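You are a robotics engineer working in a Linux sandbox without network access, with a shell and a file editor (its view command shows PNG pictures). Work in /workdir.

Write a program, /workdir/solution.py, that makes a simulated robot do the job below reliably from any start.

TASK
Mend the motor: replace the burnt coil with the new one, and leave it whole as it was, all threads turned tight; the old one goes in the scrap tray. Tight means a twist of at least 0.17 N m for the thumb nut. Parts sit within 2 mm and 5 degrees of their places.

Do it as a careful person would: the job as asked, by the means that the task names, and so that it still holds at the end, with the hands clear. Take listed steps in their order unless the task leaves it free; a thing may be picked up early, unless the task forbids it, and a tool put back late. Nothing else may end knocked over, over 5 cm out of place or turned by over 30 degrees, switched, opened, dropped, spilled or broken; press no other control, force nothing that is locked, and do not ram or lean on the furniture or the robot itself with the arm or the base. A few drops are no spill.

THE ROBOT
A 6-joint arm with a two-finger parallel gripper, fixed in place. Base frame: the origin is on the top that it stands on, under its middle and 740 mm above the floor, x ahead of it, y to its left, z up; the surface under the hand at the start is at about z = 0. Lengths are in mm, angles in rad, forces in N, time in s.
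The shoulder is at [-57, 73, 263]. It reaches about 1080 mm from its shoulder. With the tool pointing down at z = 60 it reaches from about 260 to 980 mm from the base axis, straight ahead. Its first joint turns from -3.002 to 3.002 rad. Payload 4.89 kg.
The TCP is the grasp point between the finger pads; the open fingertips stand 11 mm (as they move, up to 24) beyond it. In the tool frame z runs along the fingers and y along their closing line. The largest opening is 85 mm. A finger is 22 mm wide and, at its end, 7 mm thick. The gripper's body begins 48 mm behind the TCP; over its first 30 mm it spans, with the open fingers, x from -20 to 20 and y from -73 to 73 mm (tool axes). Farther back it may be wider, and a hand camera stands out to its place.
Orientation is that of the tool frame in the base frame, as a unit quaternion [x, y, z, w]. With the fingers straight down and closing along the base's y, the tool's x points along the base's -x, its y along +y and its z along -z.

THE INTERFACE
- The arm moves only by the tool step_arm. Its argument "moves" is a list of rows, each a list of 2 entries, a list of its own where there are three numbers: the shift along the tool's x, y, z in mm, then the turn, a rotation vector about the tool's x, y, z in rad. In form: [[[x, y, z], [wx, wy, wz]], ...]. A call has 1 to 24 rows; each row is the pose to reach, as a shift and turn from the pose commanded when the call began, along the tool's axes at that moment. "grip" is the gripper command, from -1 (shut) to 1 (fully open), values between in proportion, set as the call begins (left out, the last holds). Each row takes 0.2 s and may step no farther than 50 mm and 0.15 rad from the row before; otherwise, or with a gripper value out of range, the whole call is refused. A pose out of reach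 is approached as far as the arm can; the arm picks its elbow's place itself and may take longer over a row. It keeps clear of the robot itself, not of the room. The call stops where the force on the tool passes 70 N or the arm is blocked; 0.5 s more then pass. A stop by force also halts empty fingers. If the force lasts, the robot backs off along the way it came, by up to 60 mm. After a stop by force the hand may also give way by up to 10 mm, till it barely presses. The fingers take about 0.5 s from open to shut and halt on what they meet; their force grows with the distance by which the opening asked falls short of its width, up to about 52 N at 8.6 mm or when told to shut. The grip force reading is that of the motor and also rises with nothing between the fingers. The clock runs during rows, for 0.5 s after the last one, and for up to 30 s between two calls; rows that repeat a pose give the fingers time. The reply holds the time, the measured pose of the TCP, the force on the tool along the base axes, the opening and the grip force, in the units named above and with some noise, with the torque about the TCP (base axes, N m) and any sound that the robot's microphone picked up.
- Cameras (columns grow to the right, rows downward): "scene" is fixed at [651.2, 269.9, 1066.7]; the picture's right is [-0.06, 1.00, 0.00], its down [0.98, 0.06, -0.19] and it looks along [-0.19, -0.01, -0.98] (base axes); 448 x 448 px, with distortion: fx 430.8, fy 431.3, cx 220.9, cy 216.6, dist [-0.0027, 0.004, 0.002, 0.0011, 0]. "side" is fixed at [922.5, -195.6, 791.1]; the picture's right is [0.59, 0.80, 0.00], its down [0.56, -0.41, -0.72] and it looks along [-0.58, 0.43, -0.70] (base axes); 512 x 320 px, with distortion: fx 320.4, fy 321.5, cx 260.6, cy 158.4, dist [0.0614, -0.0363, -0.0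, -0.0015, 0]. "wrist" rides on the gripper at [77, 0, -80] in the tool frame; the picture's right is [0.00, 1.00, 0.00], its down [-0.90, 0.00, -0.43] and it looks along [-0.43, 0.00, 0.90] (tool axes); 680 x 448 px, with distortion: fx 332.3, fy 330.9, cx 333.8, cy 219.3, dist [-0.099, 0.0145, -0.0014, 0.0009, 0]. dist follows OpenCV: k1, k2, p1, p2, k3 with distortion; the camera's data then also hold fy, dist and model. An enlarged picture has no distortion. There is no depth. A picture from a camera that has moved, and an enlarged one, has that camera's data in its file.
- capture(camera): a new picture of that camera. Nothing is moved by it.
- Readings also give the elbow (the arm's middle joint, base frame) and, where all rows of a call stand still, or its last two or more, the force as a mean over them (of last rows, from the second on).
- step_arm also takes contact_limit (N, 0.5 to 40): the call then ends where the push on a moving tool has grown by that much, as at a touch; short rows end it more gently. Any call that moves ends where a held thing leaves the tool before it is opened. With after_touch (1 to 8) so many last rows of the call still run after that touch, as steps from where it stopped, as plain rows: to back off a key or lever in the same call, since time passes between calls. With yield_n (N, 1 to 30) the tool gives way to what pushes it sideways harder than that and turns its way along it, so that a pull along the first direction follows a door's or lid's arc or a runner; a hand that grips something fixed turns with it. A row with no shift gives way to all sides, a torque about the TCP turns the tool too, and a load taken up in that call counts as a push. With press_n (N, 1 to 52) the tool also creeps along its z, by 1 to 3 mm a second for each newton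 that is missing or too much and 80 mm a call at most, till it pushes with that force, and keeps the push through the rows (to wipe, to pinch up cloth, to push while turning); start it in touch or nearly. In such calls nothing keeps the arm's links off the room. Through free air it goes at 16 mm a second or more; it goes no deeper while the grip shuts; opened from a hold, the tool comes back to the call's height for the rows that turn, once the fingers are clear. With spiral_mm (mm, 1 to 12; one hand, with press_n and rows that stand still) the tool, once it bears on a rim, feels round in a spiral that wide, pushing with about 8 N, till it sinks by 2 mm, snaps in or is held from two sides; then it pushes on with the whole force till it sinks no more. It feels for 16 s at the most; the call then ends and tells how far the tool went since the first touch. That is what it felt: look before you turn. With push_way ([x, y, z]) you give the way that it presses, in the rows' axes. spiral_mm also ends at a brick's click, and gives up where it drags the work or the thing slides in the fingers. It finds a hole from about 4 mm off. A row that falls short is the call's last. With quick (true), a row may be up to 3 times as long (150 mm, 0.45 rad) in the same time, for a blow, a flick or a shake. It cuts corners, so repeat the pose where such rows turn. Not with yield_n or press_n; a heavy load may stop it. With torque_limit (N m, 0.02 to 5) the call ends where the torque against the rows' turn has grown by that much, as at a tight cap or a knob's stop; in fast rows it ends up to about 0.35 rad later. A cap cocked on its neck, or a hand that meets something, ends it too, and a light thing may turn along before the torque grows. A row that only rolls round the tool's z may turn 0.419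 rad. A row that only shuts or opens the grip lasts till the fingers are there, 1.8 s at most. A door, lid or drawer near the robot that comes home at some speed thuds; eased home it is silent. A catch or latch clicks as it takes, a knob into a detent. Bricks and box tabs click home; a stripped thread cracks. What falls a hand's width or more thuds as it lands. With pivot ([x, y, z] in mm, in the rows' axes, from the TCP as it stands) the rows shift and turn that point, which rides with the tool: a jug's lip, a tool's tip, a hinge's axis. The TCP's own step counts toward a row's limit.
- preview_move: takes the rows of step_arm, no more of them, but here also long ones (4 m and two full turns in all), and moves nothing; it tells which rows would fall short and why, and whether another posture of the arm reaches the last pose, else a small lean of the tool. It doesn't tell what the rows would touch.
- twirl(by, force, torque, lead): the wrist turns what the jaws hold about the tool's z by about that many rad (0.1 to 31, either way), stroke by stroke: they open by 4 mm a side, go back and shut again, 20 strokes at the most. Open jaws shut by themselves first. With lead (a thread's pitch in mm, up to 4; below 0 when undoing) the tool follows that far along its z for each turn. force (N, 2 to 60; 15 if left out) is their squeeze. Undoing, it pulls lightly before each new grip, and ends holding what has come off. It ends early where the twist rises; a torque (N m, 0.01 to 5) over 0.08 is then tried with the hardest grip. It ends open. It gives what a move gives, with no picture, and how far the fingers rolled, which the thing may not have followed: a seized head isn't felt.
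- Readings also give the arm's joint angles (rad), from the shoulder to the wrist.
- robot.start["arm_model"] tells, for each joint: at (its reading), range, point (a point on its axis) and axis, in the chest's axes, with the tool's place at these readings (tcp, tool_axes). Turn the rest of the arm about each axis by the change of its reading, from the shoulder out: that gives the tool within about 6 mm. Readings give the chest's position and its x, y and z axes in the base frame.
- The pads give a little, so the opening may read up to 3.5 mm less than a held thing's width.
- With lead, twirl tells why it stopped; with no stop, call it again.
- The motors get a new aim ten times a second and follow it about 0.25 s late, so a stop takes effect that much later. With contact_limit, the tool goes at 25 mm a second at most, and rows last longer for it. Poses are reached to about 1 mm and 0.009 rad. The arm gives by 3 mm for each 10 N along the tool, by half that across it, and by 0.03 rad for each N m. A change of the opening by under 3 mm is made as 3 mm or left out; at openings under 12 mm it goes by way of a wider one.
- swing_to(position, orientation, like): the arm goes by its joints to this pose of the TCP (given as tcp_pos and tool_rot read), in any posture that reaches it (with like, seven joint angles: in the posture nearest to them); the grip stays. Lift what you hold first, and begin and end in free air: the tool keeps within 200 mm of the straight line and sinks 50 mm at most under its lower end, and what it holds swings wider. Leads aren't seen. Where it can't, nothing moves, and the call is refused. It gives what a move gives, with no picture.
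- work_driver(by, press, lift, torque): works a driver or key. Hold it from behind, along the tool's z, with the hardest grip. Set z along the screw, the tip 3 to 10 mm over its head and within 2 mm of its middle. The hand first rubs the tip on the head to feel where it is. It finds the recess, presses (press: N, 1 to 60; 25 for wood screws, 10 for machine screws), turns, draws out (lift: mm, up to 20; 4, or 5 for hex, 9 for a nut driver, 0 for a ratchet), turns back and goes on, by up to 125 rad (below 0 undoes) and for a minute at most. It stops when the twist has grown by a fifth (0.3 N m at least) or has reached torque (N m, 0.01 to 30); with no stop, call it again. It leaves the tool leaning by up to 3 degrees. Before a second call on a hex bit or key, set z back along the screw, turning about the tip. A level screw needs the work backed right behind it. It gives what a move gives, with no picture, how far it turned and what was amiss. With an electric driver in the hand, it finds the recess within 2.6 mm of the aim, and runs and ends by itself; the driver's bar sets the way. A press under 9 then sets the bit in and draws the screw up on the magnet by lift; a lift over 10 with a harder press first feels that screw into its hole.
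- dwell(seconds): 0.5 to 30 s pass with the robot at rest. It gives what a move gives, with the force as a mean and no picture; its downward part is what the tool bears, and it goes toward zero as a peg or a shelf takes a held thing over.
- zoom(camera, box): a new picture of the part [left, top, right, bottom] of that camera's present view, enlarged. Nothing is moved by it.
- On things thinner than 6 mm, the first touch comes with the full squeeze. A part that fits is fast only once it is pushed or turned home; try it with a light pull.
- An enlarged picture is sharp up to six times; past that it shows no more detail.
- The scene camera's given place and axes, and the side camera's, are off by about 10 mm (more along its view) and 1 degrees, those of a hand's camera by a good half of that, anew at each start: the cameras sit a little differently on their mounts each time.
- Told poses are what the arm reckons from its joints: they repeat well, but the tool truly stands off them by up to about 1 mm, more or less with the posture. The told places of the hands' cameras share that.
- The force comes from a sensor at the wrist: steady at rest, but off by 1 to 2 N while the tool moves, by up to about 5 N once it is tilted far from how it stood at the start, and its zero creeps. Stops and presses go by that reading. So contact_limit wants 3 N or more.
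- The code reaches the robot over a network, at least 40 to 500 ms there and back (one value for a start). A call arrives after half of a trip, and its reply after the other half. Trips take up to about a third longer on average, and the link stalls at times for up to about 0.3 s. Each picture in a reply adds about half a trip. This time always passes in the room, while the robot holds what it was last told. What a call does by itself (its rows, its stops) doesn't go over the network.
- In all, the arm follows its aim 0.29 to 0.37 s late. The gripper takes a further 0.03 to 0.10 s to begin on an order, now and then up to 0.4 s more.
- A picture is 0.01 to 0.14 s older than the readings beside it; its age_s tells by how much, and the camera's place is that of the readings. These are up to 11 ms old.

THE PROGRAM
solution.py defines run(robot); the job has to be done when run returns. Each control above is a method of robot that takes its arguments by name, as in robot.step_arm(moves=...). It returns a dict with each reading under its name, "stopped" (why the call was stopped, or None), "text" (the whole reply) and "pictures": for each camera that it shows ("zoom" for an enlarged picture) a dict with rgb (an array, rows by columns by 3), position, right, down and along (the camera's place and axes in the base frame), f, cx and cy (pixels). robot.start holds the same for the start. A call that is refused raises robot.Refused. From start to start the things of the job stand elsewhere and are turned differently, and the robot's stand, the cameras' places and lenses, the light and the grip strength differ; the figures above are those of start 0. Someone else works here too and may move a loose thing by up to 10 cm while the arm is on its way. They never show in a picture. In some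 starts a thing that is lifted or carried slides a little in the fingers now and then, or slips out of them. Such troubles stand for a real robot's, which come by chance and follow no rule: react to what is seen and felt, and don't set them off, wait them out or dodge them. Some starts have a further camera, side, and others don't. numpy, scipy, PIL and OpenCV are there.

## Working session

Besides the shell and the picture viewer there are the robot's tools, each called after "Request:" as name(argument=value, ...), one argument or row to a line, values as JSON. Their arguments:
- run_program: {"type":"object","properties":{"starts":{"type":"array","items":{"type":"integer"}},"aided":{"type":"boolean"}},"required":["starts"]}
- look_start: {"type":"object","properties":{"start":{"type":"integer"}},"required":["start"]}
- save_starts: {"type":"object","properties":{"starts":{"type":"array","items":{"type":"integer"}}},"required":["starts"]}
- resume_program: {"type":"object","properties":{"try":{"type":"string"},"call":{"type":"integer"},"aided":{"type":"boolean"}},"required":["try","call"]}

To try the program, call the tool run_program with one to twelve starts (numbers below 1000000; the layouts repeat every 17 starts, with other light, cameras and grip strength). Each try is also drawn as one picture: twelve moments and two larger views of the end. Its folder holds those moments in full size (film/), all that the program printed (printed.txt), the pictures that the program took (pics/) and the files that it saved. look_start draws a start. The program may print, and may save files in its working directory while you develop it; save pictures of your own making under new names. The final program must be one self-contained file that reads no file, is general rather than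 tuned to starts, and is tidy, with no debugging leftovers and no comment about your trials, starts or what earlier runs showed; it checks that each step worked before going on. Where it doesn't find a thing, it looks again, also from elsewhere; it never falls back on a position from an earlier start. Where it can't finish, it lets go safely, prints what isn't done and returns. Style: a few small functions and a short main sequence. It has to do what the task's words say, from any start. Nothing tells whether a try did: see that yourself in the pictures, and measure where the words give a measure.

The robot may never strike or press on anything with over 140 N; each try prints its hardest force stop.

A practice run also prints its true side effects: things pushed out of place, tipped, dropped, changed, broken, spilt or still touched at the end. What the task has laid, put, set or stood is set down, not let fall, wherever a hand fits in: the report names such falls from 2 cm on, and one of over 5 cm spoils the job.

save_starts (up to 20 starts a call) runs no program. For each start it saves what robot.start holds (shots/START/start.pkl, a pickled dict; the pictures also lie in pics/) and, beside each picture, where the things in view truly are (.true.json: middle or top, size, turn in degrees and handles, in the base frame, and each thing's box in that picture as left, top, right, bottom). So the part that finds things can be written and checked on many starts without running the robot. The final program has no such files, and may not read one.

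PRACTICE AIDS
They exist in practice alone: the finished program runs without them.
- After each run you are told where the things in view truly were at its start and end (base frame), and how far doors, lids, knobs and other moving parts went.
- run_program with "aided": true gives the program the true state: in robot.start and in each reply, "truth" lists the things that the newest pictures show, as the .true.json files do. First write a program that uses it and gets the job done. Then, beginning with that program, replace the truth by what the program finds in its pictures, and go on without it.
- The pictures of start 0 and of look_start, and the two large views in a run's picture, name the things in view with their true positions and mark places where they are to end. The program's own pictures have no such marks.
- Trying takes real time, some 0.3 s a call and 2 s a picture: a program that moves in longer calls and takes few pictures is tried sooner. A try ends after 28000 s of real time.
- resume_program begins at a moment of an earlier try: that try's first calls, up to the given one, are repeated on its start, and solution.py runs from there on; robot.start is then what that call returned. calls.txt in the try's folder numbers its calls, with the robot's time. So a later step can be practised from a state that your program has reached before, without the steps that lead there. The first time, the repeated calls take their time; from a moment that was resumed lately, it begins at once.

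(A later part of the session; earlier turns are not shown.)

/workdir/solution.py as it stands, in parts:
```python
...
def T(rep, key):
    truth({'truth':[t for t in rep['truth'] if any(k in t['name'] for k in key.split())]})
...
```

View /workdir/v/a.png

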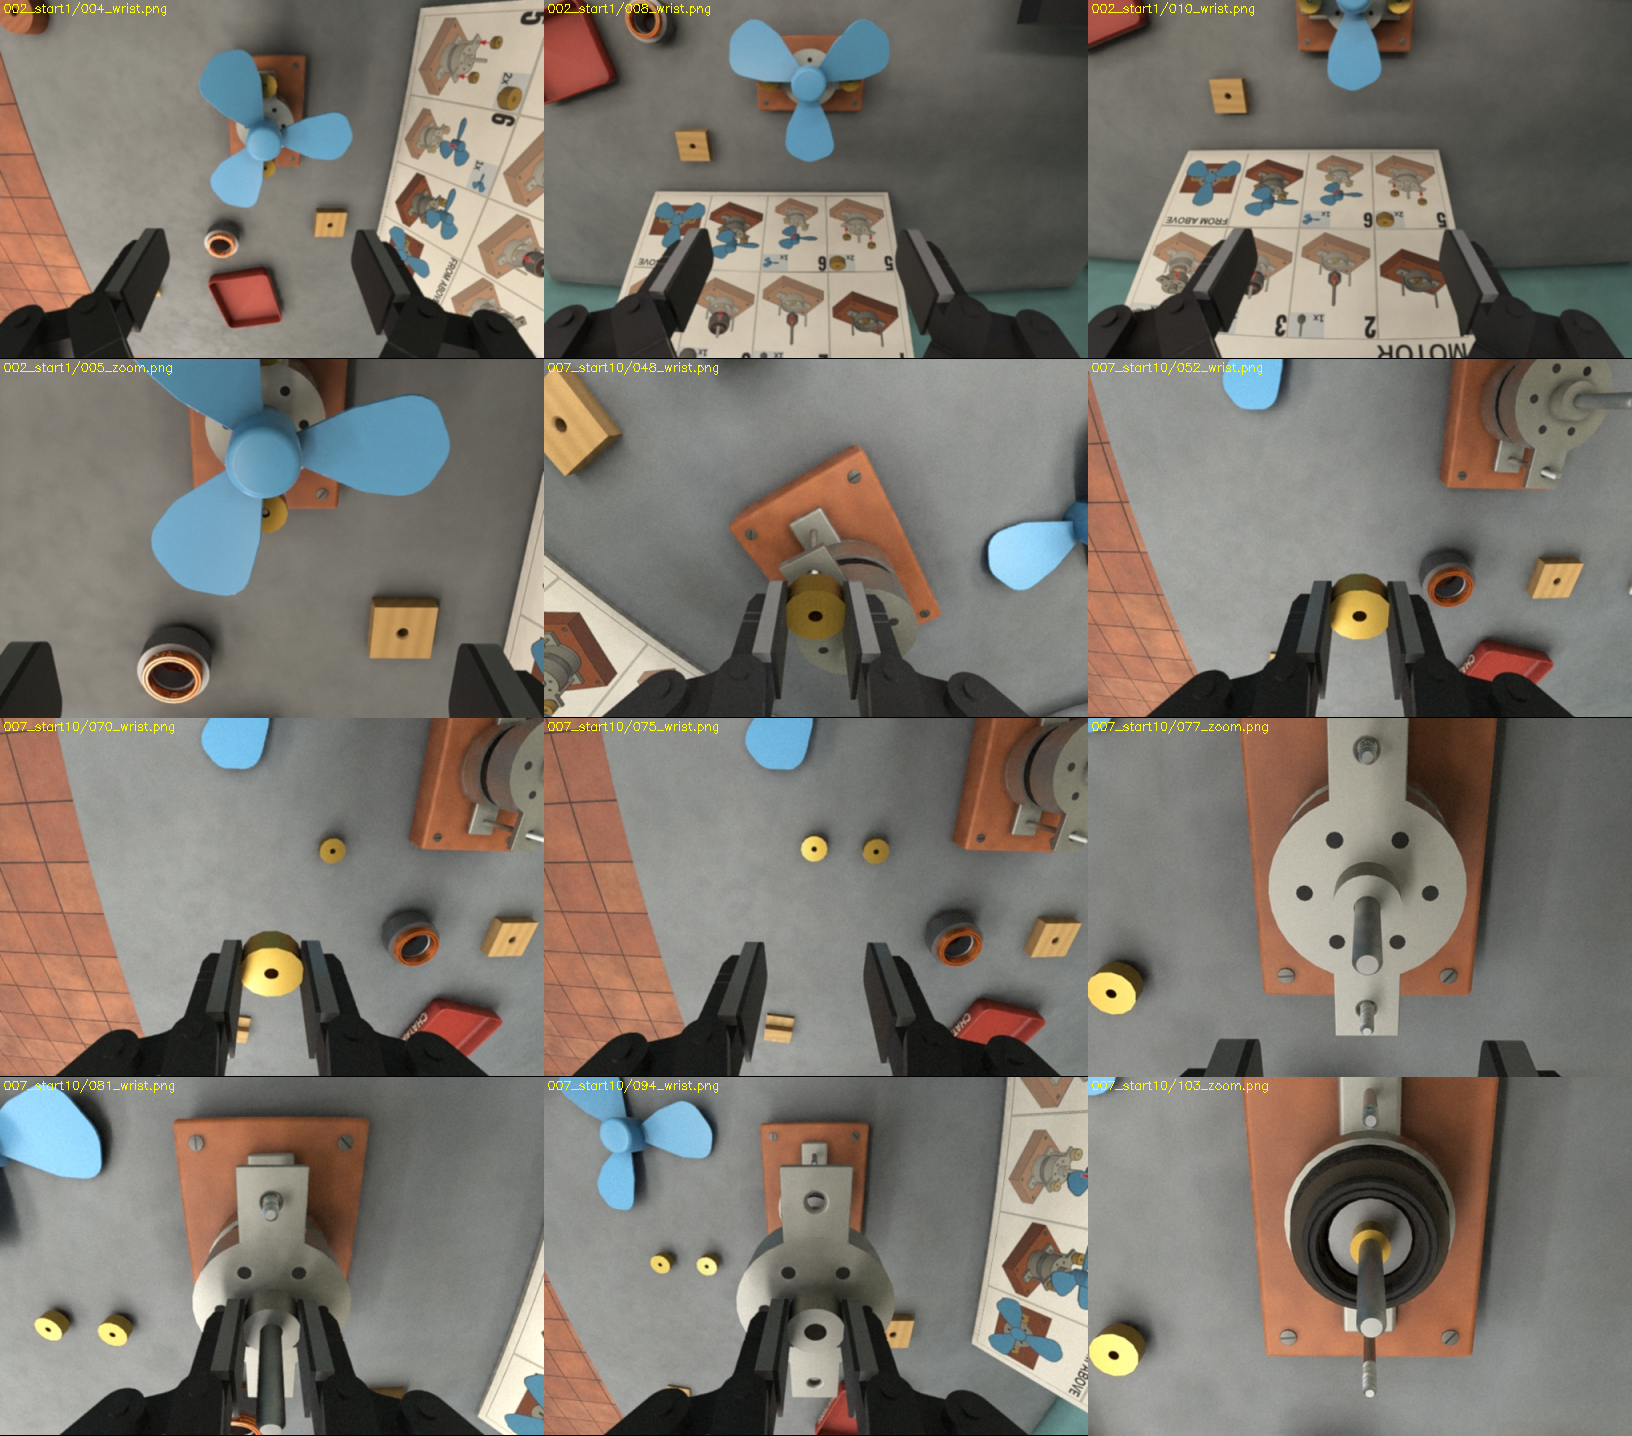

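```bash
cd /workdir; cat > dev/arm.py <<'E'
import numpy as np, cv2, pickle, time
from scipy.spatial.transform import Rotation

DOWN = np.diag([-1.0, 1.0, -1.0])
UP = np.array([0.0, 0.0, 1.0])


def turn(vector):
    return Rotation.from_rotvec(vector).as_matrix()


def wrap(angle, period=2 * np.pi):
    return (angle + period / 2) % period - period / 2


def tool_axes(yaw, pitch=0.0):
    return turn([0, 0, yaw]) @ DOWN @ turn([0, pitch, 0])


class Arm:
    def __init__(self, robot):
        self.robot = robot
        self.read(robot.start)

    def read(self, reply):
        self.reply = reply
        self.pos = np.array(reply["tcp_pos"], float)
        self.rot = Rotation.from_quat(reply["tool_rot"]).as_matrix()
        self.width = reply["width"]
        joints = reply["joint angles"]
        self.wrist = joints[-1]
        rough = joints[0] - joints[-1]
        self.yaw = rough + wrap(np.arctan2(-self.rot[0, 1], self.rot[1, 1]) - rough)
        self.pitch = np.arctan2(self.rot[2, 0], -self.rot[2, 2])
        return reply

    def step(self, rows, opening=None, **options):
        if opening is not None:
            options["grip"] = float(np.clip(opening / 42.5 - 1, -1, 1))
        moves = [[[float(v) for v in shift], [float(v) for v in roll]] for shift, roll in rows]
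        return self.read(self.robot.step_arm(moves=moves, **options))["stopped"]

    def move(self, pos=None, yaw=None, pitch=0.0, stride=45.0, **options):
        goal = np.r_[self.pos if pos is None else pos, self.yaw if yaw is None else yaw, pitch]
        while True:
            here = np.r_[self.pos, self.yaw, self.pitch]
            way = goal - here
            count = int(max(np.linalg.norm(way[:3]) / stride, np.linalg.norm(way[3:]) / 0.13)) + 1
            poses = [here + way * k / count for k in range(1, min(count, 22) + 1)]
            rows = [(self.rot.T @ (p[:3] - self.pos), Rotation.from_matrix(self.rot.T @ tool_axes(*p[3:])).as_rotvec()) for p in poses]
            stopped = self.step(rows, **options)
            if stopped or count <= 22:
                print('move', goal[:3].round(1), 'err', (self.pos-goal[:3]).round(2), np.degrees(Rotation.from_matrix(self.rot@tool_axes(*goal[3:]).T).as_rotvec()).round(2), 'F', self.reply['ft_force'], 'w', self.width, 't', self.reply['t'], stopped)
                return stopped

    def jaws(self, opening):
        self.step([((0, 0, 0), (0, 0, 0))], opening=opening)
E
cat > dev/ex14.py <<'E'

LOG = {}
def snap(a, name, camera='wrist'):
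    r = a.robot.capture(camera=camera)
    a.read(r)
    LOG[name] = r
    return r
def thing(name):
    for r in list(LOG.values())[::-1]:
        for t in r['truth']:
            if t['name'] == name: return np.array(t.get('centre') or t.get('top'), float) * [1, 1, 0]
def run(robot):
    a = Arm(robot)
    LOG['start'] = robot.start
    a.move([520, -20, 380], np.pi/2, opening=85)
    snap(a, 'lookout'); snap(a, 'scene', 'scene')
    M = thing('motor cover')
    a.move(M+[0,0,300], np.pi/2); snap(a, 'prop+')
    a.move(M+[0,0,300], -np.pi/2); snap(a, 'prop-')
    a.move(M+[60,-130,360], -np.pi/2); snap(a, 'park-')
    a.move(M+[60,-130,360], 0); snap(a, 'park0')
    C = thing('new coil')
    a.move(C+[0,0,220], 0)
    a.move(C+[0,0,130], 0); snap(a, 'coil')
    a.move(C+[0,0,220], 0)
    a.move(M+[0,0,220], 0, opening=60)
    a.move(M+[0,0,185], 0)
    a.move(M+[0,0,158.5], 0, stride=5, contact_limit=6)
    a.jaws(0); snap(a, 'prop_grip')
    a.move(M+[0,0,190], 0, stride=8); snap(a, 'prop_held')
    P = M+[-20,-200,0]
    a.move(P+[0,0,190], 0)
    a.move(P+[0,0,55], 0); snap(a, 'prop_low')
    a.move(P+[0,0,38], 0, stride=1.5, contact_limit=4)
    a.jaws(85)
    a.move(P+[0,0,190], 0); snap(a, 'prop_table')
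    a.move(M+[0,-70,260], 0); snap(a, 'cal0')
    a.move(M+[0,70,260], 0); snap(a, 'cal1')
    a.move(M+[0,0,175], np.pi/2); snap(a, 'cal2')
    a.move(M+[0,0,175], -np.pi/2); snap(a, 'cal3')
    a.move(M+[0,0,175], 0); snap(a, 'cal4')
    pickle.dump(LOG, open('log.pkl', 'wb'))
E
cat dev/arm.py dev/ex14.py > solution.py
```

```text
(no output)
```

Request:
run_program(
  starts=[0,2,4,5,7,9,11,13,15,16,20,23],
  aided=true,
)

```text
start 0: the program crashed; ended at 4 s after 2 calls; force stops 0; side effects: none; picture: runs/015_start0/film.png
truly, at the start (base frame, mm): new coil middle [461.0, 218.0, 20.0], turned 20.0 degrees; motor cover middle [300.0, 200.0, 81.0], turned 0.0 degrees; thumb nut middle [254.0, 200.0, 93.0], turned 0.0 degrees; thumb nut middle [346.0, 200.0, 93.0], turned 0.0 degrees; fan propeller middle [299.0, 214.0, 134.0], turned 0.0 degrees; burnt coil middle [300.0, 200.0, 58.0], turned 0.0 degrees; motor scrap top [699.0, 188.0, 4.0], turned -34.0 degrees; fan motor leaflet middle [252.0, 496.0, 133.0], turned -10.0 degrees
truly, at the end (base frame, mm): new coil middle [461.0, 218.0, 20.0], turned 20.0 degrees; motor cover middle [300.0, 200.0, 81.0], turned 0.0 degrees; thumb nut middle [254.0, 200.0, 93.0], turned 0.0 degrees; thumb nut middle [346.0, 200.0, 93.0], turned 0.0 degrees; fan propeller middle [299.0, 214.0, 134.0], turned 0.0 degrees; burnt coil middle [300.0, 200.0, 58.0], turned 0.0 degrees; motor scrap top [699.0, 188.0, 4.0], turned -34.0 degrees; washer rest middle [660.0, -40.0, 7.0], turned -9.0 degrees
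move [520. -20. 380.] err [ 0.  -0.2 -0.4] [0.41 0.24 0.16] F [0.8, -0.4, 0.2] w 85.2 t 3.8 None
Traceback (most recent call last):
  File "solution.py", line 73, in run
    snap(a, 'lookout'); snap(a, 'scene', 'scene')
    ~~~~^^^^^^^^^^^^^^
  File "solution.py", line 62, in snap
    a.read(r)
    ~~~~~~^^^
  File "solution.py", line 27, in read
    self.pos = np.array(reply["tcp_pos"], float)
                        ~~~~~^^^^^^^^^^^
KeyError: 'tcp_pos'

start 2: the program crashed; ended at 3 s after 2 calls; force stops 0; side effects: none; picture: runs/015_start2/film.png
truly, at the start (base frame, mm): new coil middle [558.0, 229.0, 20.0], turned 166.0 degrees; motor cover middle [400.0, 200.0, 81.0], turned 0.0 degrees; thumb nut middle [354.0, 200.0, 93.0], turned 0.0 degrees; thumb nut middle [446.0, 200.0, 93.0], turned 0.0 degrees; fan propeller middle [399.0, 214.0, 134.0], turned 0.0 degrees; burnt coil middle [400.0, 200.0, 58.0], turned 0.0 degrees; motor scrap top [695.0, 152.0, 4.0], turned 11.0 degrees; rotor stand middle [590.0, 310.0, 8.0], turned 0.0 degrees
truly, at the end (base frame, mm): new coil middle [558.0, 229.0, 20.0], turned 166.0 degrees; motor cover middle [400.0, 200.0, 81.0], turned 0.0 degrees; thumb nut middle [354.0, 200.0, 93.0], turned 0.0 degrees; thumb nut middle [446.0, 200.0, 93.0], turned 0.0 degrees; fan propeller middle [399.0, 214.0, 134.0], turned 0.0 degrees; burnt coil middle [400.0, 200.0, 58.0], turned 0.0 degrees; motor scrap top [695.0, 152.0, 4.0], turned 11.0 degrees; washer rest middle [760.0, -40.0, 7.0], turned -9.0 degrees; scrap tray middle [695.0, 152.0, 13.0], turned 11.0 degrees
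move [520. -20. 380.] err [-0.1  0.  -0.1] [ 0.08 -0.24  0.08] F [0.2, 0.3, -0.2] w 85.2 t 3.3 None
Traceback (most recent call last):
  File "solution.py", line 73, in run
    snap(a, 'lookout'); snap(a, 'scene', 'scene')
    ~~~~^^^^^^^^^^^^^^
  File "solution.py", line 62, in snap
    a.read(r)
    ~~~~~~^^^
  File "solution.py", line 27, in read
    self.pos = np.array(reply["tcp_pos"], float)
                        ~~~~~^^^^^^^^^^^
KeyError: 'tcp_pos'

start 4: the program crashed; ended at 4 s after 2 calls; force stops 0; side effects: none; picture: runs/015_start4/film.png
truly, at the start (base frame, mm): new coil middle [616.0, 170.0, 20.0], turned -91.0 degrees; motor cover middle [400.0, 250.0, 81.0], turned 0.0 degrees; thumb nut middle [354.0, 250.0, 93.0], turned 0.0 degrees; thumb nut middle [446.0, 250.0, 93.0], turned 0.0 degrees; fan propeller middle [399.0, 264.0, 134.0], turned 0.0 degrees; burnt coil middle [400.0, 250.0, 58.0], turned 0.0 degrees; motor scrap top [785.0, 293.0, 4.0], turned 8.0 degrees; rotor stand middle [590.0, 360.0, 8.0], turned 0.0 degrees; scrap tray middle [785.0, 293.0, 13.0], turned 8.0 degrees; washer rest middle [760.0, 10.0, 7.0], turned -9.0 degrees
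truly, at the end (base frame, mm): new coil middle [616.0, 170.0, 20.0], turned -91.0 degrees; motor cover middle [400.0, 250.0, 81.0], turned 0.0 degrees; thumb nut middle [354.0, 250.0, 93.0], turned 0.0 degrees; thumb nut middle [446.0, 250.0, 93.0], turned 0.0 degrees; fan propeller middle [399.0, 264.0, 134.0], turned 0.0 degrees; burnt coil middle [400.0, 250.0, 58.0], turned 0.0 degrees; motor scrap top [785.0, 293.0, 4.0], turned 8.0 degrees; washer rest middle [760.0, 10.0, 7.0], turned -9.0 degrees
move [520. -20. 380.] err [-0.3  0.3 -0.5] [-0.08 -0.24 -0.08] F [-0.1, -0.1, 0.3] w 85.2 t 3.3 None
Traceback (most recent call last):
  File "solution.py", line 73, in run
    snap(a, 'lookout'); snap(a, 'scene', 'scene')
    ~~~~^^^^^^^^^^^^^^
  File "solution.py", line 62, in snap
    a.read(r)
    ~~~~~~^^^
  File "solution.py", line 27, in read
    self.pos = np.array(reply["tcp_pos"], float)
                        ~~~~~^^^^^^^^^^^
KeyError: 'tcp_pos'

start 5: the program crashed; ended at 4 s after 2 calls; force stops 0; side effects: none; picture: runs/015_start5/film.png
truly, at the start (base frame, mm): new coil middle [599.0, 79.0, 20.0], turned -1.0 degrees; motor cover middle [400.0, 250.0, 81.0], turned 0.0 degrees; thumb nut middle [354.0, 250.0, 93.0], turned 0.0 degrees; thumb nut middle [446.0, 250.0, 93.0], turned 0.0 degrees; fan propeller middle [399.0, 264.0, 134.0], turned 0.0 degrees; burnt coil middle [400.0, 250.0, 58.0], turned 0.0 degrees; motor scrap top [595.0, 202.0, 4.0], turned 0.0 degrees; fan motor leaflet middle [282.0, 503.0, 133.0], turned 12.0 degrees
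truly, at the end (base frame, mm): new coil middle [599.0, 79.0, 20.0], turned -1.0 degrees; motor cover middle [400.0, 250.0, 81.0], turned 0.0 degrees; thumb nut middle [354.0, 250.0, 93.0], turned 0.0 degrees; thumb nut middle [446.0, 250.0, 93.0], turned 0.0 degrees; fan propeller middle [399.0, 264.0, 134.0], turned 0.0 degrees; burnt coil middle [400.0, 250.0, 58.0], turned 0.0 degrees; motor scrap top [595.0, 202.0, 4.0], turned 0.0 degrees; scrap tray middle [595.0, 202.0, 13.0], turned 0.0 degrees; washer rest middle [760.0, 10.0, 7.0], turned -9.0 degrees
move [520. -20. 380.] err [-0.3 -0.1  0.9] [ 0.16 -0.    0.  ] F [0.3, -0.1, 1.1] w 85.2 t 3.4 None
Traceback (most recent call last):
  File "solution.py", line 73, in run
    snap(a, 'lookout'); snap(a, 'scene', 'scene')
    ~~~~^^^^^^^^^^^^^^
  File "solution.py", line 62, in snap
    a.read(r)
    ~~~~~~^^^
  File "solution.py", line 27, in read
    self.pos = np.array(reply["tcp_pos"], float)
                        ~~~~~^^^^^^^^^^^
KeyError: 'tcp_pos'

start 7: the program crashed; ended at 4 s after 2 calls; force stops 0; side effects: none; picture: runs/015_start7/film.png
truly, at the start (base frame, mm): new coil middle [532.0, 238.0, 20.0], turned 112.0 degrees; motor cover middle [450.0, 100.0, 81.0], turned 0.0 degrees; thumb nut middle [404.0, 100.0, 93.0], turned 0.0 degrees; thumb nut middle [496.0, 100.0, 93.0], turned 0.0 degrees; fan propeller middle [449.0, 114.0, 134.0], turned 0.0 degrees; burnt coil middle [450.0, 100.0, 58.0], turned 0.0 degrees; motor scrap top [752.0, 57.0, 4.0], turned -7.0 degrees; fan motor leaflet middle [452.0, 401.0, 133.0], turned -3.0 degrees
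truly, at the end (base frame, mm): new coil middle [532.0, 238.0, 20.0], turned 112.0 degrees; motor cover middle [450.0, 100.0, 81.0], turned 0.0 degrees; thumb nut middle [404.0, 100.0, 93.0], turned 0.0 degrees; thumb nut middle [496.0, 100.0, 93.0], turned 0.0 degrees; fan propeller middle [449.0, 114.0, 134.0], turned 0.0 degrees; motor scrap top [752.0, 57.0, 4.0], turned -7.0 degrees; scrap tray middle [752.0, 57.0, 13.0], turned -7.0 degrees
move [520. -20. 380.] err [-0.5 -0.6  0.2] [-0.08  0.08  0.  ] F [-0.2, 0.2, 0.3] w 85.2 t 3.5 None
Traceback (most recent call last):
  File "solution.py", line 73, in run
    snap(a, 'lookout'); snap(a, 'scene', 'scene')
    ~~~~^^^^^^^^^^^^^^
  File "solution.py", line 62, in snap
    a.read(r)
    ~~~~~~^^^
  File "solution.py", line 27, in read
    self.pos = np.array(reply["tcp_pos"], float)
                        ~~~~~^^^^^^^^^^^
KeyError: 'tcp_pos'

start 9: the program crashed; ended at 4 s after 2 calls; force stops 0; side effects: none; picture: runs/015_start9/film.png
truly, at the start (base frame, mm): new coil middle [610.0, 62.0, 20.0], turned 176.0 degrees; motor cover middle [400.0, 200.0, 81.0], turned 0.0 degrees; thumb nut middle [354.0, 200.0, 93.0], turned 0.0 degrees; thumb nut middle [446.0, 200.0, 93.0], turned 0.0 degrees; fan propeller middle [399.0, 214.0, 134.0], turned 0.0 degrees; burnt coil middle [400.0, 200.0, 58.0], turned 0.0 degrees; motor scrap top [784.0, 310.0, 4.0], turned 18.0 degrees; fan motor leaflet middle [396.0, 551.0, 133.0], turned 1.0 degrees
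truly, at the end (base frame, mm): new coil middle [610.0, 62.0, 20.0], turned 176.0 degrees; motor cover middle [400.0, 200.0, 81.0], turned 0.0 degrees; thumb nut middle [354.0, 200.0, 93.0], turned 0.0 degrees; thumb nut middle [446.0, 200.0, 93.0], turned 0.0 degrees; fan propeller middle [399.0, 214.0, 134.0], turned 0.0 degrees; burnt coil middle [400.0, 200.0, 58.0], turned 0.0 degrees; motor scrap top [784.0, 310.0, 4.0], turned 18.0 degrees; washer rest middle [760.0, -40.0, 7.0], turned -9.0 degrees
move [520. -20. 380.] err [-0.6 -0.6 -0.1] [ 0.08  0.24 -0.08] F [0.0, 0.3, 0.5] w 85.0 t 3.7 None
Traceback (most recent call last):
  File "solution.py", line 73, in run
    snap(a, 'lookout'); snap(a, 'scene', 'scene')
    ~~~~^^^^^^^^^^^^^^
  File "solution.py", line 62, in snap
    a.read(r)
    ~~~~~~^^^
  File "solution.py", line 27, in read
    self.pos = np.array(reply["tcp_pos"], float)
                        ~~~~~^^^^^^^^^^^
KeyError: 'tcp_pos'

start 11: the program crashed; ended at 5 s after 2 calls; force stops 0; side effects: none; picture: runs/015_start11/film.png
truly, at the start (base frame, mm): new coil middle [504.0, 97.0, 20.0], turned -35.0 degrees; motor cover middle [498.0, 251.0, 81.0], turned 0.0 degrees; thumb nut middle [452.0, 251.0, 93.0], turned 0.0 degrees; thumb nut middle [544.0, 251.0, 93.0], turned 0.0 degrees; fan propeller middle [496.0, 265.0, 134.0], turned 0.0 degrees; burnt coil middle [498.0, 251.0, 58.0], turned 0.0 degrees; motor scrap top [794.0, 199.0, 4.0], turned 8.0 degrees; rotor stand middle [688.0, 361.0, 8.0], turned 0.0 degrees; scrap tray middle [794.0, 199.0, 13.0], turned 8.0 degrees
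truly, at the end (base frame, mm): new coil middle [504.0, 97.0, 20.0], turned -35.0 degrees; motor cover middle [498.0, 251.0, 81.0], turned 0.0 degrees; thumb nut middle [452.0, 251.0, 93.0], turned 0.0 degrees; thumb nut middle [544.0, 251.0, 93.0], turned 0.0 degrees; fan propeller middle [496.0, 265.0, 134.0], turned 0.0 degrees; burnt coil middle [498.0, 251.0, 58.0], turned 0.0 degrees; motor scrap top [794.0, 199.0, 4.0], turned 8.0 degrees; pivot block middle [358.0, -69.0, 15.0], turned -14.0 degrees
move [520. -20. 380.] err [ 0.1 -0.5 -0.1] [-0.   -0.16 -0.16] F [-0.4, 0.3, 0.2] w 85.2 t 4.5 None
Traceback (most recent call last):
  File "solution.py", line 73, in run
    snap(a, 'lookout'); snap(a, 'scene', 'scene')
    ~~~~^^^^^^^^^^^^^^
  File "solution.py", line 62, in snap
    a.read(r)
    ~~~~~~^^^
  File "solution.py", line 27, in read
    self.pos = np.array(reply["tcp_pos"], float)
                        ~~~~~^^^^^^^^^^^
KeyError: 'tcp_pos'

start 13: the program crashed; ended at 4 s after 2 calls; force stops 0; side effects: none; picture: runs/015_start13/film.png
truly, at the start (base frame, mm): new coil middle [512.0, 58.0, 20.0], turned -63.0 degrees; motor cover middle [350.0, 250.0, 81.0], turned 0.0 degrees; thumb nut middle [304.0, 250.0, 93.0], turned 0.0 degrees; thumb nut middle [396.0, 250.0, 93.0], turned 0.0 degrees; fan propeller middle [349.0, 264.0, 134.0], turned 0.0 degrees; motor scrap top [614.0, 185.0, 4.0], turned -177.0 degrees; rotor stand middle [540.0, 360.0, 8.0], turned 0.0 degrees; fan motor leaflet middle [277.0, 560.0, 133.0], turned 11.0 degrees; scrap tray middle [614.0, 185.0, 13.0], turned -177.0 degrees
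truly, at the end (base frame, mm): new coil middle [512.0, 58.0, 20.0], turned -63.0 degrees; motor cover middle [350.0, 250.0, 81.0], turned 0.0 degrees; thumb nut middle [304.0, 250.0, 93.0], turned 0.0 degrees; thumb nut middle [396.0, 250.0, 93.0], turned 0.0 degrees; fan propeller middle [349.0, 264.0, 134.0], turned 0.0 degrees; burnt coil middle [350.0, 250.0, 58.0], turned 0.0 degrees; motor scrap top [614.0, 185.0, 4.0], turned -177.0 degrees; washer rest middle [710.0, 10.0, 7.0], turned -9.0 degrees; scrap tray middle [614.0, 185.0, 13.0], turned -177.0 degrees
move [520. -20. 380.] err [-0.2  0.2 -0.5] [ 0.32 -0.   -0.16] F [-0.2, 0.0, 0.1] w 85.3 t 3.4 None
Traceback (most recent call last):
  File "solution.py", line 73, in run
    snap(a, 'lookout'); snap(a, 'scene', 'scene')
    ~~~~^^^^^^^^^^^^^^
  File "solution.py", line 62, in snap
    a.read(r)
    ~~~~~~^^^
  File "solution.py", line 27, in read
    self.pos = np.array(reply["tcp_pos"], float)
                        ~~~~~^^^^^^^^^^^
KeyError: 'tcp_pos'

start 15: the program crashed; ended at 3 s after 2 calls; force stops 0; side effects: none; picture: runs/015_start15/film.png
truly, at the start (base frame, mm): new coil middle [327.0, 75.0, 20.0], turned 76.0 degrees; motor cover middle [300.0, 200.0, 81.0], turned 0.0 degrees; thumb nut middle [254.0, 200.0, 93.0], turned 0.0 degrees; thumb nut middle [346.0, 200.0, 93.0], turned 0.0 degrees; fan propeller middle [299.0, 214.0, 134.0], turned 0.0 degrees; burnt coil middle [300.0, 200.0, 58.0], turned 0.0 degrees; motor scrap top [565.0, 184.0, 4.0], turned -88.0 degrees; scrap tray middle [565.0, 184.0, 13.0], turned -88.0 degrees; washer rest middle [660.0, -40.0, 7.0], turned -9.0 degrees; rotor stand middle [490.0, 310.0, 8.0], turned 0.0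 degrees
truly, at the end (base frame, mm): new coil middle [327.0, 75.0, 20.0], turned 76.0 degrees; motor cover middle [300.0, 200.0, 81.0], turned 0.0 degrees; thumb nut middle [254.0, 200.0, 93.0], turned 0.0 degrees; thumb nut middle [346.0, 200.0, 93.0], turned 0.0 degrees; fan propeller middle [299.0, 214.0, 134.0], turned 0.0 degrees; burnt coil middle [300.0, 200.0, 58.0], turned 0.0 degrees; motor scrap top [565.0, 184.0, 4.0], turned -88.0 degrees; washer rest middle [660.0, -40.0, 7.0], turned -9.0 degrees; scrap tray middle [565.0, 184.0, 13.0], turned -88.0 degrees
move [520. -20. 380.] err [-0.1 -0.5  0.5] [ 0.08 -0.08 -0.08] F [0.0, 0.2, 0.1] w 85.1 t 3.3 None
Traceback (most recent call last):
  File "solution.py", line 73, in run
    snap(a, 'lookout'); snap(a, 'scene', 'scene')
    ~~~~^^^^^^^^^^^^^^
  File "solution.py", line 62, in snap
    a.read(r)
    ~~~~~~^^^
  File "solution.py", line 27, in read
    self.pos = np.array(reply["tcp_pos"], float)
                        ~~~~~^^^^^^^^^^^
KeyError: 'tcp_pos'

start 16: the program crashed; ended at 5 s after 2 calls; force stops 0; side effects: none; picture: runs/015_start16/film.png
truly, at the start (base frame, mm): new coil middle [642.0, 225.0, 20.0], turned -114.0 degrees; motor cover middle [498.0, 201.0, 81.0], turned 0.0 degrees; thumb nut middle [452.0, 201.0, 93.0], turned 0.0 degrees; thumb nut middle [544.0, 201.0, 93.0], turned 0.0 degrees; fan propeller middle [497.0, 215.0, 134.0], turned 0.0 degrees; burnt coil middle [498.0, 201.0, 58.0], turned 0.0 degrees; motor scrap top [844.0, 321.0, 4.0], turned 15.0 degrees; pivot block middle [358.0, -119.0, 15.0], turned -14.0 degrees
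truly, at the end (base frame, mm): new coil middle [642.0, 225.0, 20.0], turned -114.0 degrees; motor cover middle [498.0, 201.0, 81.0], turned 0.0 degrees; thumb nut middle [452.0, 201.0, 93.0], turned 0.0 degrees; thumb nut middle [544.0, 201.0, 93.0], turned 0.0 degrees; fan propeller middle [497.0, 215.0, 134.0], turned 0.0 degrees; burnt coil middle [498.0, 201.0, 58.0], turned 0.0 degrees; motor scrap top [844.0, 321.0, 4.0], turned 15.0 degrees; pivot block middle [358.0, -119.0, 15.0], turned -14.0 degrees
move [520. -20. 380.] err [-0.2 -0.2 -0.2] [-0.24  0.08 -0.08] F [0.1, 0.3, 0.1] w 85.1 t 4.3 None
Traceback (most recent call last):
  File "solution.py", line 73, in run
    snap(a, 'lookout'); snap(a, 'scene', 'scene')
    ~~~~^^^^^^^^^^^^^^
  File "solution.py", line 62, in snap
    a.read(r)
    ~~~~~~^^^
  File "solution.py", line 27, in read
    self.pos = np.array(reply["tcp_pos"], float)
                        ~~~~~^^^^^^^^^^^
KeyError: 'tcp_pos'

start 20: the program crashed; ended at 4 s after 2 calls; force stops 0; side effects: none; picture: runs/015_start20/film.png
truly, at the start (base frame, mm): new coil middle [528.0, 122.0, 20.0], turned -177.0 degrees; motor cover middle [350.0, 200.0, 81.0], turned 0.0 degrees; thumb nut middle [304.0, 200.0, 93.0], turned 0.0 degrees; thumb nut middle [396.0, 200.0, 93.0], turned 0.0 degrees; fan propeller middle [349.0, 214.0, 134.0], turned 0.0 degrees; burnt coil middle [350.0, 200.0, 58.0], turned 0.0 degrees; motor scrap top [701.0, 248.0, 4.0], turned -13.0 degrees; fan motor leaflet middle [350.0, 522.0, 133.0], turned -8.0 degrees
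truly, at the end (base frame, mm): new coil middle [528.0, 122.0, 20.0], turned -177.0 degrees; motor cover middle [350.0, 200.0, 81.0], turned 0.0 degrees; thumb nut middle [304.0, 200.0, 93.0], turned 0.0 degrees; thumb nut middle [396.0, 200.0, 93.0], turned 0.0 degrees; fan propeller middle [349.0, 214.0, 134.0], turned 0.0 degrees; burnt coil middle [350.0, 200.0, 58.0], turned 0.0 degrees; motor scrap top [701.0, 248.0, 4.0], turned -13.0 degrees; washer rest middle [710.0, -40.0, 7.0], turned -9.0 degrees
move [520. -20. 380.] err [0.2 0.  0. ] [0.32 0.16 0.16] F [0.3, 0.7, -1.0] w 85.2 t 3.7 None
Traceback (most recent call last):
  File "solution.py", line 73, in run
    snap(a, 'lookout'); snap(a, 'scene', 'scene')
    ~~~~^^^^^^^^^^^^^^
  File "solution.py", line 62, in snap
    a.read(r)
    ~~~~~~^^^
  File "solution.py", line 27, in read
    self.pos = np.array(reply["tcp_pos"], float)
                        ~~~~~^^^^^^^^^^^
KeyError: 'tcp_pos'

start 23: the program crashed; ended at 3 s after 2 calls; force stops 0; side effects: none; picture: runs/015_start23/film.png
truly, at the start (base frame, mm): new coil middle [616.0, 134.0, 20.0], turned 125.0 degrees; motor cover middle [450.0, 150.0, 81.0], turned 0.0 degrees; thumb nut middle [404.0, 150.0, 93.0], turned 0.0 degrees; thumb nut middle [496.0, 150.0, 93.0], turned 0.0 degrees; fan propeller middle [449.0, 164.0, 134.0], turned 0.0 degrees; burnt coil middle [450.0, 150.0, 58.0], turned 0.0 degrees; motor scrap top [799.0, 277.0, 4.0], turned -11.0 degrees; rotor stand middle [640.0, 260.0, 8.0], turned 0.0 degrees; fan motor leaflet middle [364.0, 459.0, 133.0], turned -13.0 degrees
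truly, at the end (base frame, mm): new coil middle [616.0, 134.0, 20.0], turned 125.0 degrees; motor cover middle [450.0, 150.0, 81.0], turned 0.0 degrees; thumb nut middle [404.0, 150.0, 93.0], turned 0.0 degrees; thumb nut middle [496.0, 150.0, 93.0], turned 0.0 degrees; fan propeller middle [449.0, 164.0, 134.0], turned 0.0 degrees; burnt coil middle [450.0, 150.0, 58.0], turned 0.0 degrees; motor scrap top [799.0, 277.0, 4.0], turned -11.0 degrees; pivot block middle [310.0, -170.0, 15.0], turned -14.0 degrees
move [520. -20. 380.] err [ 0.   0.4 -0.2] [ 0.24 -0.08  0.  ] F [-1.1, -0.3, -0.8] w 85.1 t 3.3 None
Traceback (most recent call last):
  File "solution.py", line 73, in run
    snap(a, 'lookout'); snap(a, 'scene', 'scene')
    ~~~~^^^^^^^^^^^^^^
  File "solution.py", line 62, in snap
    a.read(r)
    ~~~~~~^^^
  File "solution.py", line 27, in read
    self.pos = np.array(reply["tcp_pos"], float)
                        ~~~~~^^^^^^^^^^^
KeyError: 'tcp_pos'
```

```bash
cd /workdir; rm -rf runs/015_*; sed -i 's/^    a.read(r)$/    r["tcp"] = (a.pos, a.rot, a.width)/' dev/ex14.py; sed -i "s/self.reply\['t'\], stopped)/self.reply['t'], stopped, file=open('moves.txt','a'))/" dev/arm.py; cat dev/arm.py dev/ex14.py > solution.py
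```

```text
(no output)
```

Request:
run_program(
  starts=[0],
  aided=true,
)

```text
start 0: the program ran to its end; ended at 9962 s after 7525 calls; force stops 0; side effects: none; picture: runs/016_start0/film.png
truly, at the start (base frame, mm): new coil middle [461.0, 218.0, 20.0], turned 20.0 degrees; motor cover middle [300.0, 200.0, 81.0], turned 0.0 degrees; thumb nut middle [254.0, 200.0, 93.0], turned 0.0 degrees; thumb nut middle [346.0, 200.0, 93.0], turned 0.0 degrees; fan propeller middle [299.0, 214.0, 134.0], turned 0.0 degrees; burnt coil middle [300.0, 200.0, 58.0], turned 0.0 degrees; motor scrap top [699.0, 188.0, 4.0], turned -34.0 degrees; fan motor leaflet middle [252.0, 496.0, 133.0], turned -10.0 degrees
truly, at the end (base frame, mm): motor rotor middle [300.0, 200.0, 86.0], turned 0.0 degrees; new coil middle [461.0, 218.0, 20.0], turned 20.0 degrees; motor cover middle [300.0, 200.0, 81.0], turned 0.0 degrees; thumb nut middle [254.0, 200.0, 93.0], turned 0.0 degrees; thumb nut middle [346.0, 200.0, 93.0], turned 0.0 degrees; fan propeller middle [276.0, -84.0, 18.0], turned 5.0 degrees; burnt coil middle [300.0, 200.0, 58.0], turned 0.0 degrees; motor scrap top [699.0, 188.0, 4.0], turned -34.0 degrees; rotor stand middle [490.0, 310.0, 8.0], turned 0.0 degrees; fan motor leaflet middle [252.0, 496.0, 133.0], turned -10.0 degrees; pivot block middle [160.0, -120.0, 15.0], turned -14.0 degrees; scrap tray middle [699.0, 188.0, 13.0], turned -34.0 degrees
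```

```bash
cd /workdir; ls runs/016*; cat runs/016*/moves.txt
```

```text
calls.txt
film
film.png
log.pkl
moves.txt
pics
printed.txt
solution.py
move [520. -20. 380.] err [ 0.  -0.2 -0.4] [0.41 0.24 0.16] F [0.8, -0.4, 0.2] w 85.2 t 3.8 None
move [300. 200. 300.] err [ 0.6 -0.3 -2.4] [-0.41 -0.57  0.16] F [-0.3, -0.9, -0.7] w 85.2 t 7.2 None
move [300. 200. 300.] err [-0.3  0.2 -0.3] [-0.4   0.24  0.08] F [0.2, -0.4, -0.3] w 85.2 t 14.5 None
move [360.  70. 360.] err [-0.5 -1.1  0.1] [ 0.41 -0.24  0.16] F [-0.3, -0.5, 0.5] w 85.2 t 16.6 None
move [360.  70. 360.] err [ 0.   0.4 -0.3] [-0.11  0.34 -0.23] F [0.0, -0.5, 0.4] w 85.2 t 20.5 None
move [461. 218. 220.] err [1.1 0.2 0.7] [-0.34  0.   -0.23] F [0.2, -0.2, -0.1] w 85.2 t 23.1 None
move [461. 218. 130.] err [ 0.2  0.2 -0.2] [ 0.34 -0.11  0.23] F [0.5, -0.3, 0.1] w 85.2 t 24.6 None
move [461. 218. 220.] err [-0.5  0.1 -0.4] [-0.11 -0.23  0.23] F [-0.1, -0.3, -0.4] w 85.2 t 26.5 None
move [300. 200. 220.] err [ 0.3  0.7 -0.1] [ 0.11 -0.11 -0.23] F [0.3, 0.3, -0.1] w 60.4 t 28.3 None
move [300. 200. 185.] err [-0.4 -0.1  0.4] [ 0.    0.11 -0.23] F [1.0, 0.8, 0.2] w 60.4 t 29.4 None
move [300.  200.  158.5] err [0.7 0.  0.1] [0.   0.11 0.34] F [0.2, -0.7, 0.3] w 60.4 t 31.5 None
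move [300. 200. 190.] err [-0.1 -0.1 -0.3] [ 0.11  0.   -0.23] F [-0.3, 0.0, -1.2] w 33.6 t 35.6 None
move [280.   0. 190.] err [0.  0.2 0.3] [-0.23  0.23 -0.11] F [0.5, 0.4, -0.5] w 33.6 t 37.9 None
move [280.   0.  55.] err [  0.6  -0.  102.1] [-0.34  0.11 -0.11] F [-0.5, 0.0, 0.7] w 33.6 t 39.3 None
move [280.   0.  38.] err [6.00e-01 1.00e-01 1.18e+02] [ 0.34  0.23 -0.11] F [1.1, -0.1, -0.2] w 0.0 t 9938.8 stopped in row 3: the held thing left the tool; the commanded pose is now the measured one
move [280.   0. 190.] err [-0.4  0.  -0.1] [-0.23  0.11 -0.11] F [1.3, -0.2, -1.5] w 85.2 t 9941.7 None
move [300. 130. 260.] err [-0.3  0.1  0.8] [ 0.11 -0.34 -0.11] F [1.4, -1.0, -1.3] w 85.2 t 9943.8 None
move [300. 270. 260.] err [-0.7  0.1  0.3] [-0.34  0.23  0.23] F [0.8, 0.0, -1.7] w 85.2 t 9945.9 None
move [300. 200. 175.] err [ 0.1 -0.5 -1.2] [ 0.41 -0.08  0.16] F [1.3, -0.6, -1.1] w 85.2 t 9949.9 None
move [300. 200. 175.] err [-0.4  0.1  0.5] [ 0.32  0.   -0.08] F [1.5, -0.5, -1.2] w 85.2 t 9957.2 None
move [300. 200. 175.] err [-0.3  0.4  0.4] [-0.11  0.    0.11] F [1.3, -0.8, -1.2] w 85.2 t 9961.1 None
```

```bash
cd /workdir; python3 - <<'E'
s=open('dev/arm.py').read()
s=s.replace("        while True:\n            here","        for _ in range(8):\n            here")
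s=s.replace("        self.reply = reply\n","        self.reply = reply\n        assert reply['t'] < WATCHDOG, 'watchdog'\n")
s=s.replace("UP = np","WATCHDOG = 400\nUP = np")
open('dev/arm.py','w').write(s)
E
cat > dev/ex15.py <<'E'
def run(robot):
    a = Arm(robot)
    a.move([450, 0, 300], 0)
    def prev(p, yaw):
        r = robot.preview_move(moves=[[list(map(float,a.rot.T@(np.array(p)-a.pos))), list(map(float,Rotation.from_matrix(a.rot.T@tool_axes(yaw)).as_rotvec()))]])
        return r
    r = prev([280,0,55],0); print(r)
    r = prev([380,0,30],0); print(r)
    for yaw in (0, 1.57, -1.57, 3.0):
      for y in (-100, 0, 100, 200):
        out=[]
        for x in (200,230,260,290,320,350,380):
            t = prev([x,y,30],yaw)['text']
            out.append('%d:%s'%(x, 'x' if 'short' in t.lower().replace('no row','') and 'mm' in t else '.'))
        print(yaw, y, ' '.join(out))
    still=((0,0,0),(0,0,0))
    for goal in ([450,0,200],[450,0,150],[450,0,130],[450,50,130],[450,50,110],[480,50,110],[480,50,100]):
        a.move(goal,0); out=[(a.pos-goal).round(1).tolist()]
        for k in range(2):
            a.step([still]); out.append((a.pos-goal).round(1).tolist())
        for k in range(3):
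            a.move(goal,0); out.append(('fix',(a.pos-goal).round(1).tolist()))
        print(goal,out)
E
cat dev/arm.py dev/ex15.py > solution.py
```

```text
(no output)
```

Request:
run_program(
  starts=[1],
)

```text
start 1: the program ran to its end; ended at 80 s after 157 calls; force stops 0; side effects: none; picture: runs/017_start1/film.png
truly, at the start (base frame, mm): new coil middle [619.0, 125.0, 20.0], turned -139.0 degrees; motor cover middle [400.0, 200.0, 81.0], turned 0.0 degrees; thumb nut middle [354.0, 200.0, 93.0], turned 0.0 degrees; thumb nut middle [446.0, 200.0, 93.0], turned 0.0 degrees; fan propeller middle [399.0, 214.0, 134.0], turned 0.0 degrees; burnt coil middle [400.0, 200.0, 58.0], turned 0.0 degrees; motor scrap top [782.0, 161.0, 4.0], turned 13.0 degrees; pivot block middle [260.0, -120.0, 15.0], turned -14.0 degrees
truly, at the end (base frame, mm): new coil middle [619.0, 125.0, 20.0], turned -139.0 degrees; motor cover middle [400.0, 200.0, 81.0], turned 0.0 degrees; thumb nut middle [354.0, 200.0, 93.0], turned 0.0 degrees; thumb nut middle [446.0, 200.0, 93.0], turned 0.0 degrees; fan propeller middle [399.0, 214.0, 134.0], turned 0.0 degrees; burnt coil middle [400.0, 200.0, 58.0], turned 0.0 degrees; motor scrap top [782.0, 161.0, 4.0], turned 13.0 degrees; pivot block middle [260.0, -120.0, 15.0], turned -14.0 degrees; rotor stand middle [590.0, 310.0, 8.0], turned 0.0 degrees; washer rest middle [760.0, -40.0, 7.0], turned -9.0 degrees; scrap tray middle [782.0, 161.0, 13.0], turned 13.0 degrees; fan motor leaflet middle [473.0, 495.0, 133.0], turned 0.0 degrees
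{'stopped': None, 'text': "would fall short: row 1 (row 1: the arm would meet the robot's body; short by 70.0 mm and 0.0 rad; another posture of the arm reaches the last pose)", 'would fall short': "row 1 (row 1: the arm would meet the robot's body; short by 70.0 mm and 0.0 rad; another posture of the arm reaches the last pose)", 'pictures': {}}
{'stopped': None, 'text': 'every row is in reach', 'every row is in reach': '', 'pictures': {}}
0 -100 200:x 230:x 260:x 290:x 320:x 350:. 380:.
0 0 200:x 230:x 260:x 290:x 320:x 350:. 380:.
0 100 200:x 230:x 260:x 290:x 320:x 350:. 380:.
0 200 200:x 230:x 260:. 290:. 320:. 350:. 380:.
1.57 -100 200:x 230:x 260:x 290:x 320:x 350:. 380:.
1.57 0 200:x 230:x 260:x 290:x 320:x 350:. 380:.
1.57 100 200:x 230:x 260:x 290:x 320:x 350:. 380:.
1.57 200 200:x 230:x 260:. 290:. 320:. 350:. 380:.
-1.57 -100 200:x 230:x 260:x 290:x 320:x 350:. 380:.
-1.57 0 200:x 230:x 260:x 290:x 320:x 350:. 380:.
-1.57 100 200:x 230:x 260:x 290:x 320:x 350:. 380:.
-1.57 200 200:x 230:x 260:. 290:. 320:. 350:. 380:.
3.0 -100 200:x 230:x 260:x 290:x 320:x 350:x 380:x
3.0 0 200:x 230:x 260:x 290:x 320:x 350:x 380:x
3.0 100 200:x 230:x 260:x 290:x 320:x 350:x 380:x
3.0 200 200:x 230:x 260:. 290:. 320:. 350:. 380:.
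[450, 0, 200] [[0.7, -0.3, 1.2], [0.5, 0.6, 0.8], [0.5, 0.6, 0.8], ('fix', [-0.3, -0.7, -0.5]), ('fix', [0.5, 0.7, -0.3]), ('fix', [-0.3, -0.5, 0.5])]
[450, 0, 150] [[-0.4, 0.4, -0.3], [-0.3, 0.4, -0.2], [-0.3, 0.4, -0.2], ('fix', [0.2, -0.6, -0.2]), ('fix', [0.0, 0.4, 0.7]), ('fix', [-0.1, 0.1, -0.7])]
[450, 0, 130] [[0.2, -0.1, 0.6], [0.1, -0.1, 0.4], [0.1, -0.1, 0.4], ('fix', [0.1, -0.1, 0.4]), ('fix', [0.1, -0.0, -0.7]), ('fix', [0.2, -0.1, 0.5])]
[450, 50, 130] [[-0.1, 0.3, -0.7], [-0.1, 0.1, -0.6], [-0.1, 0.1, -0.6], ('fix', [0.2, 0.2, 0.6]), ('fix', [0.1, 0.2, 0.6]), ('fix', [-0.1, 0.2, -0.5])]
[450, 50, 110] [[-0.6, -0.2, -0.1], [-0.5, -0.2, -0.1], [-0.5, -0.2, -0.1], ('fix', [0.3, 0.1, -0.2]), ('fix', [0.3, 0.1, -0.2]), ('fix', [-0.5, -0.5, -0.2])]
[480, 50, 110] [[0.0, 0.0, 0.8], [0.0, 0.0, 0.8], [0.0, 0.0, 0.7], ('fix', [0.2, 0.2, -0.6]), ('fix', [-0.1, -0.1, 0.6]), ('fix', [0.2, 0.0, -0.4])]
[480, 50, 100] [[-0.7, -0.3, 0.2], [-0.7, -0.3, 0.1], [-0.7, -0.3, 0.1], ('fix', [0.5, 0.0, 0.1]), ('fix', [0.5, 0.0, 0.1]), ('fix', [-0.6, -0.2, -0.1])]
```

```bash
cd /workdir; cat > dev/arm.py <<'E'
import numpy as np, cv2, pickle, time
from scipy.spatial.transform import Rotation

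DOWN = np.diag([-1.0, 1.0, -1.0])
WATCHDOG = 300
UP = np.array([0.0, 0.0, 1.0])


def turn(vector):
    return Rotation.from_rotvec(vector).as_matrix()


def rotvec(matrix):
    return Rotation.from_matrix(matrix).as_rotvec()


def wrap(angle, period=2 * np.pi):
    return (angle + period / 2) % period - period / 2


def tool_axes(yaw, pitch=0.0):
    return turn([0, 0, yaw]) @ DOWN @ turn([0, pitch, 0])


class Arm:
    def __init__(self, robot):
        self.robot = robot
        self.read(robot.start)
        self.aim, self.aim_rot = self.pos, self.rot

    def read(self, reply):
        self.reply = reply
        assert reply['t'] < WATCHDOG, 'watchdog'
        self.pos = np.array(reply["tcp_pos"], float)
        self.rot = Rotation.from_quat(reply["tool_rot"]).as_matrix()
        self.width = reply["width"]
        joints = reply["joint angles"]
        self.wrist = joints[-1]
        rough = joints[0] - joints[-1]
        self.yaw = rough + wrap(np.arctan2(-self.rot[0, 1], self.rot[1, 1]) - rough)
        self.pitch = np.arctan2(self.rot[2, 0], -self.rot[2, 2])

    def step(self, rows, opening=None, **options):
        if opening is not None:
            options["grip"] = float(np.clip(opening / 42.5 - 1, -1, 1))
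        moves = [[[float(v) for v in shift], [float(v) for v in roll]] for shift, roll in rows]
        self.read(self.robot.step_arm(moves=moves, **options))
        aim, aim_rot = self.aim + self.aim_rot @ rows[-1][0], self.aim_rot @ turn(rows[-1][1])
        stopped = self.reply["stopped"] or np.linalg.norm(aim - self.pos) > 6
        share = 1.0 if stopped or "press_n" in options else 0.15
        self.aim = aim + share * (self.pos - aim)
        self.aim_rot = aim_rot @ turn(share * rotvec(aim_rot.T @ self.rot))
        return stopped

    def move(self, pos=None, yaw=None, pitch=0.0, stride=45.0, **options):
        goal = np.r_[self.aim if pos is None else pos, self.yaw if yaw is None else yaw, pitch]
        here = np.r_[self.aim, self.yaw, self.pitch]
        way = goal - here
        count = int(max(np.linalg.norm(way[:3]) / stride, np.linalg.norm(way[3:]) / 0.13)) + 1
        poses = [here + way * k / count for k in range(1, count + 1)] + [goal]
        for part in np.array_split(poses, len(poses) // 23 + 1):
            rows = [(self.aim_rot.T @ (p[:3] - self.aim), rotvec(self.aim_rot.T @ tool_axes(*p[3:]))) for p in part]
            stopped = self.step(rows, **options)
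            if stopped:
                break
        print('move', goal[:3].round(1), 'err', (self.pos-goal[:3]).round(2), np.degrees(rotvec(self.rot@tool_axes(*goal[3:]).T)).round(2), 'F', self.reply['ft_force'], 'w', self.width, 't', self.reply['t'], stopped, file=open('moves.txt','a'))
        return stopped

    def jaws(self, opening):
        self.step([(np.zeros(3), np.zeros(3))], opening=opening)
E
python3 - <<'E'
s=open('dev/ex14.py').read()
s=s.replace("P = M+[-20,-200,0]","P = np.array([max(M[0]-20,380), M[1]-210, 0])")
s=s.replace("    pickle.dump(LOG","""    if M[0]<310:
        a.move([450,0,300],0)
        f=open('reach.txt','w')
        for z,pitch in ((30,0),(54,0),(30,0.2),(30,-0.2),(30,-0.4)):
          for yaw in (0,):
            for r in range(250,350,10):
                p=np.array([r,0,z])
                t = robot.preview_move(moves=[[list(map(float,a.aim_rot.T@(p-a.aim))), list(map(float,rotvec(a.aim_rot.T@tool_axes(yaw,pitch))))]])['text']
                print(z,pitch,yaw,r,t,file=f)
    pickle.dump(LOG""")
open('dev/ex14.py','w').write(s)
E
cat dev/arm.py dev/ex14.py > solution.py
```

```text
(no output)
```

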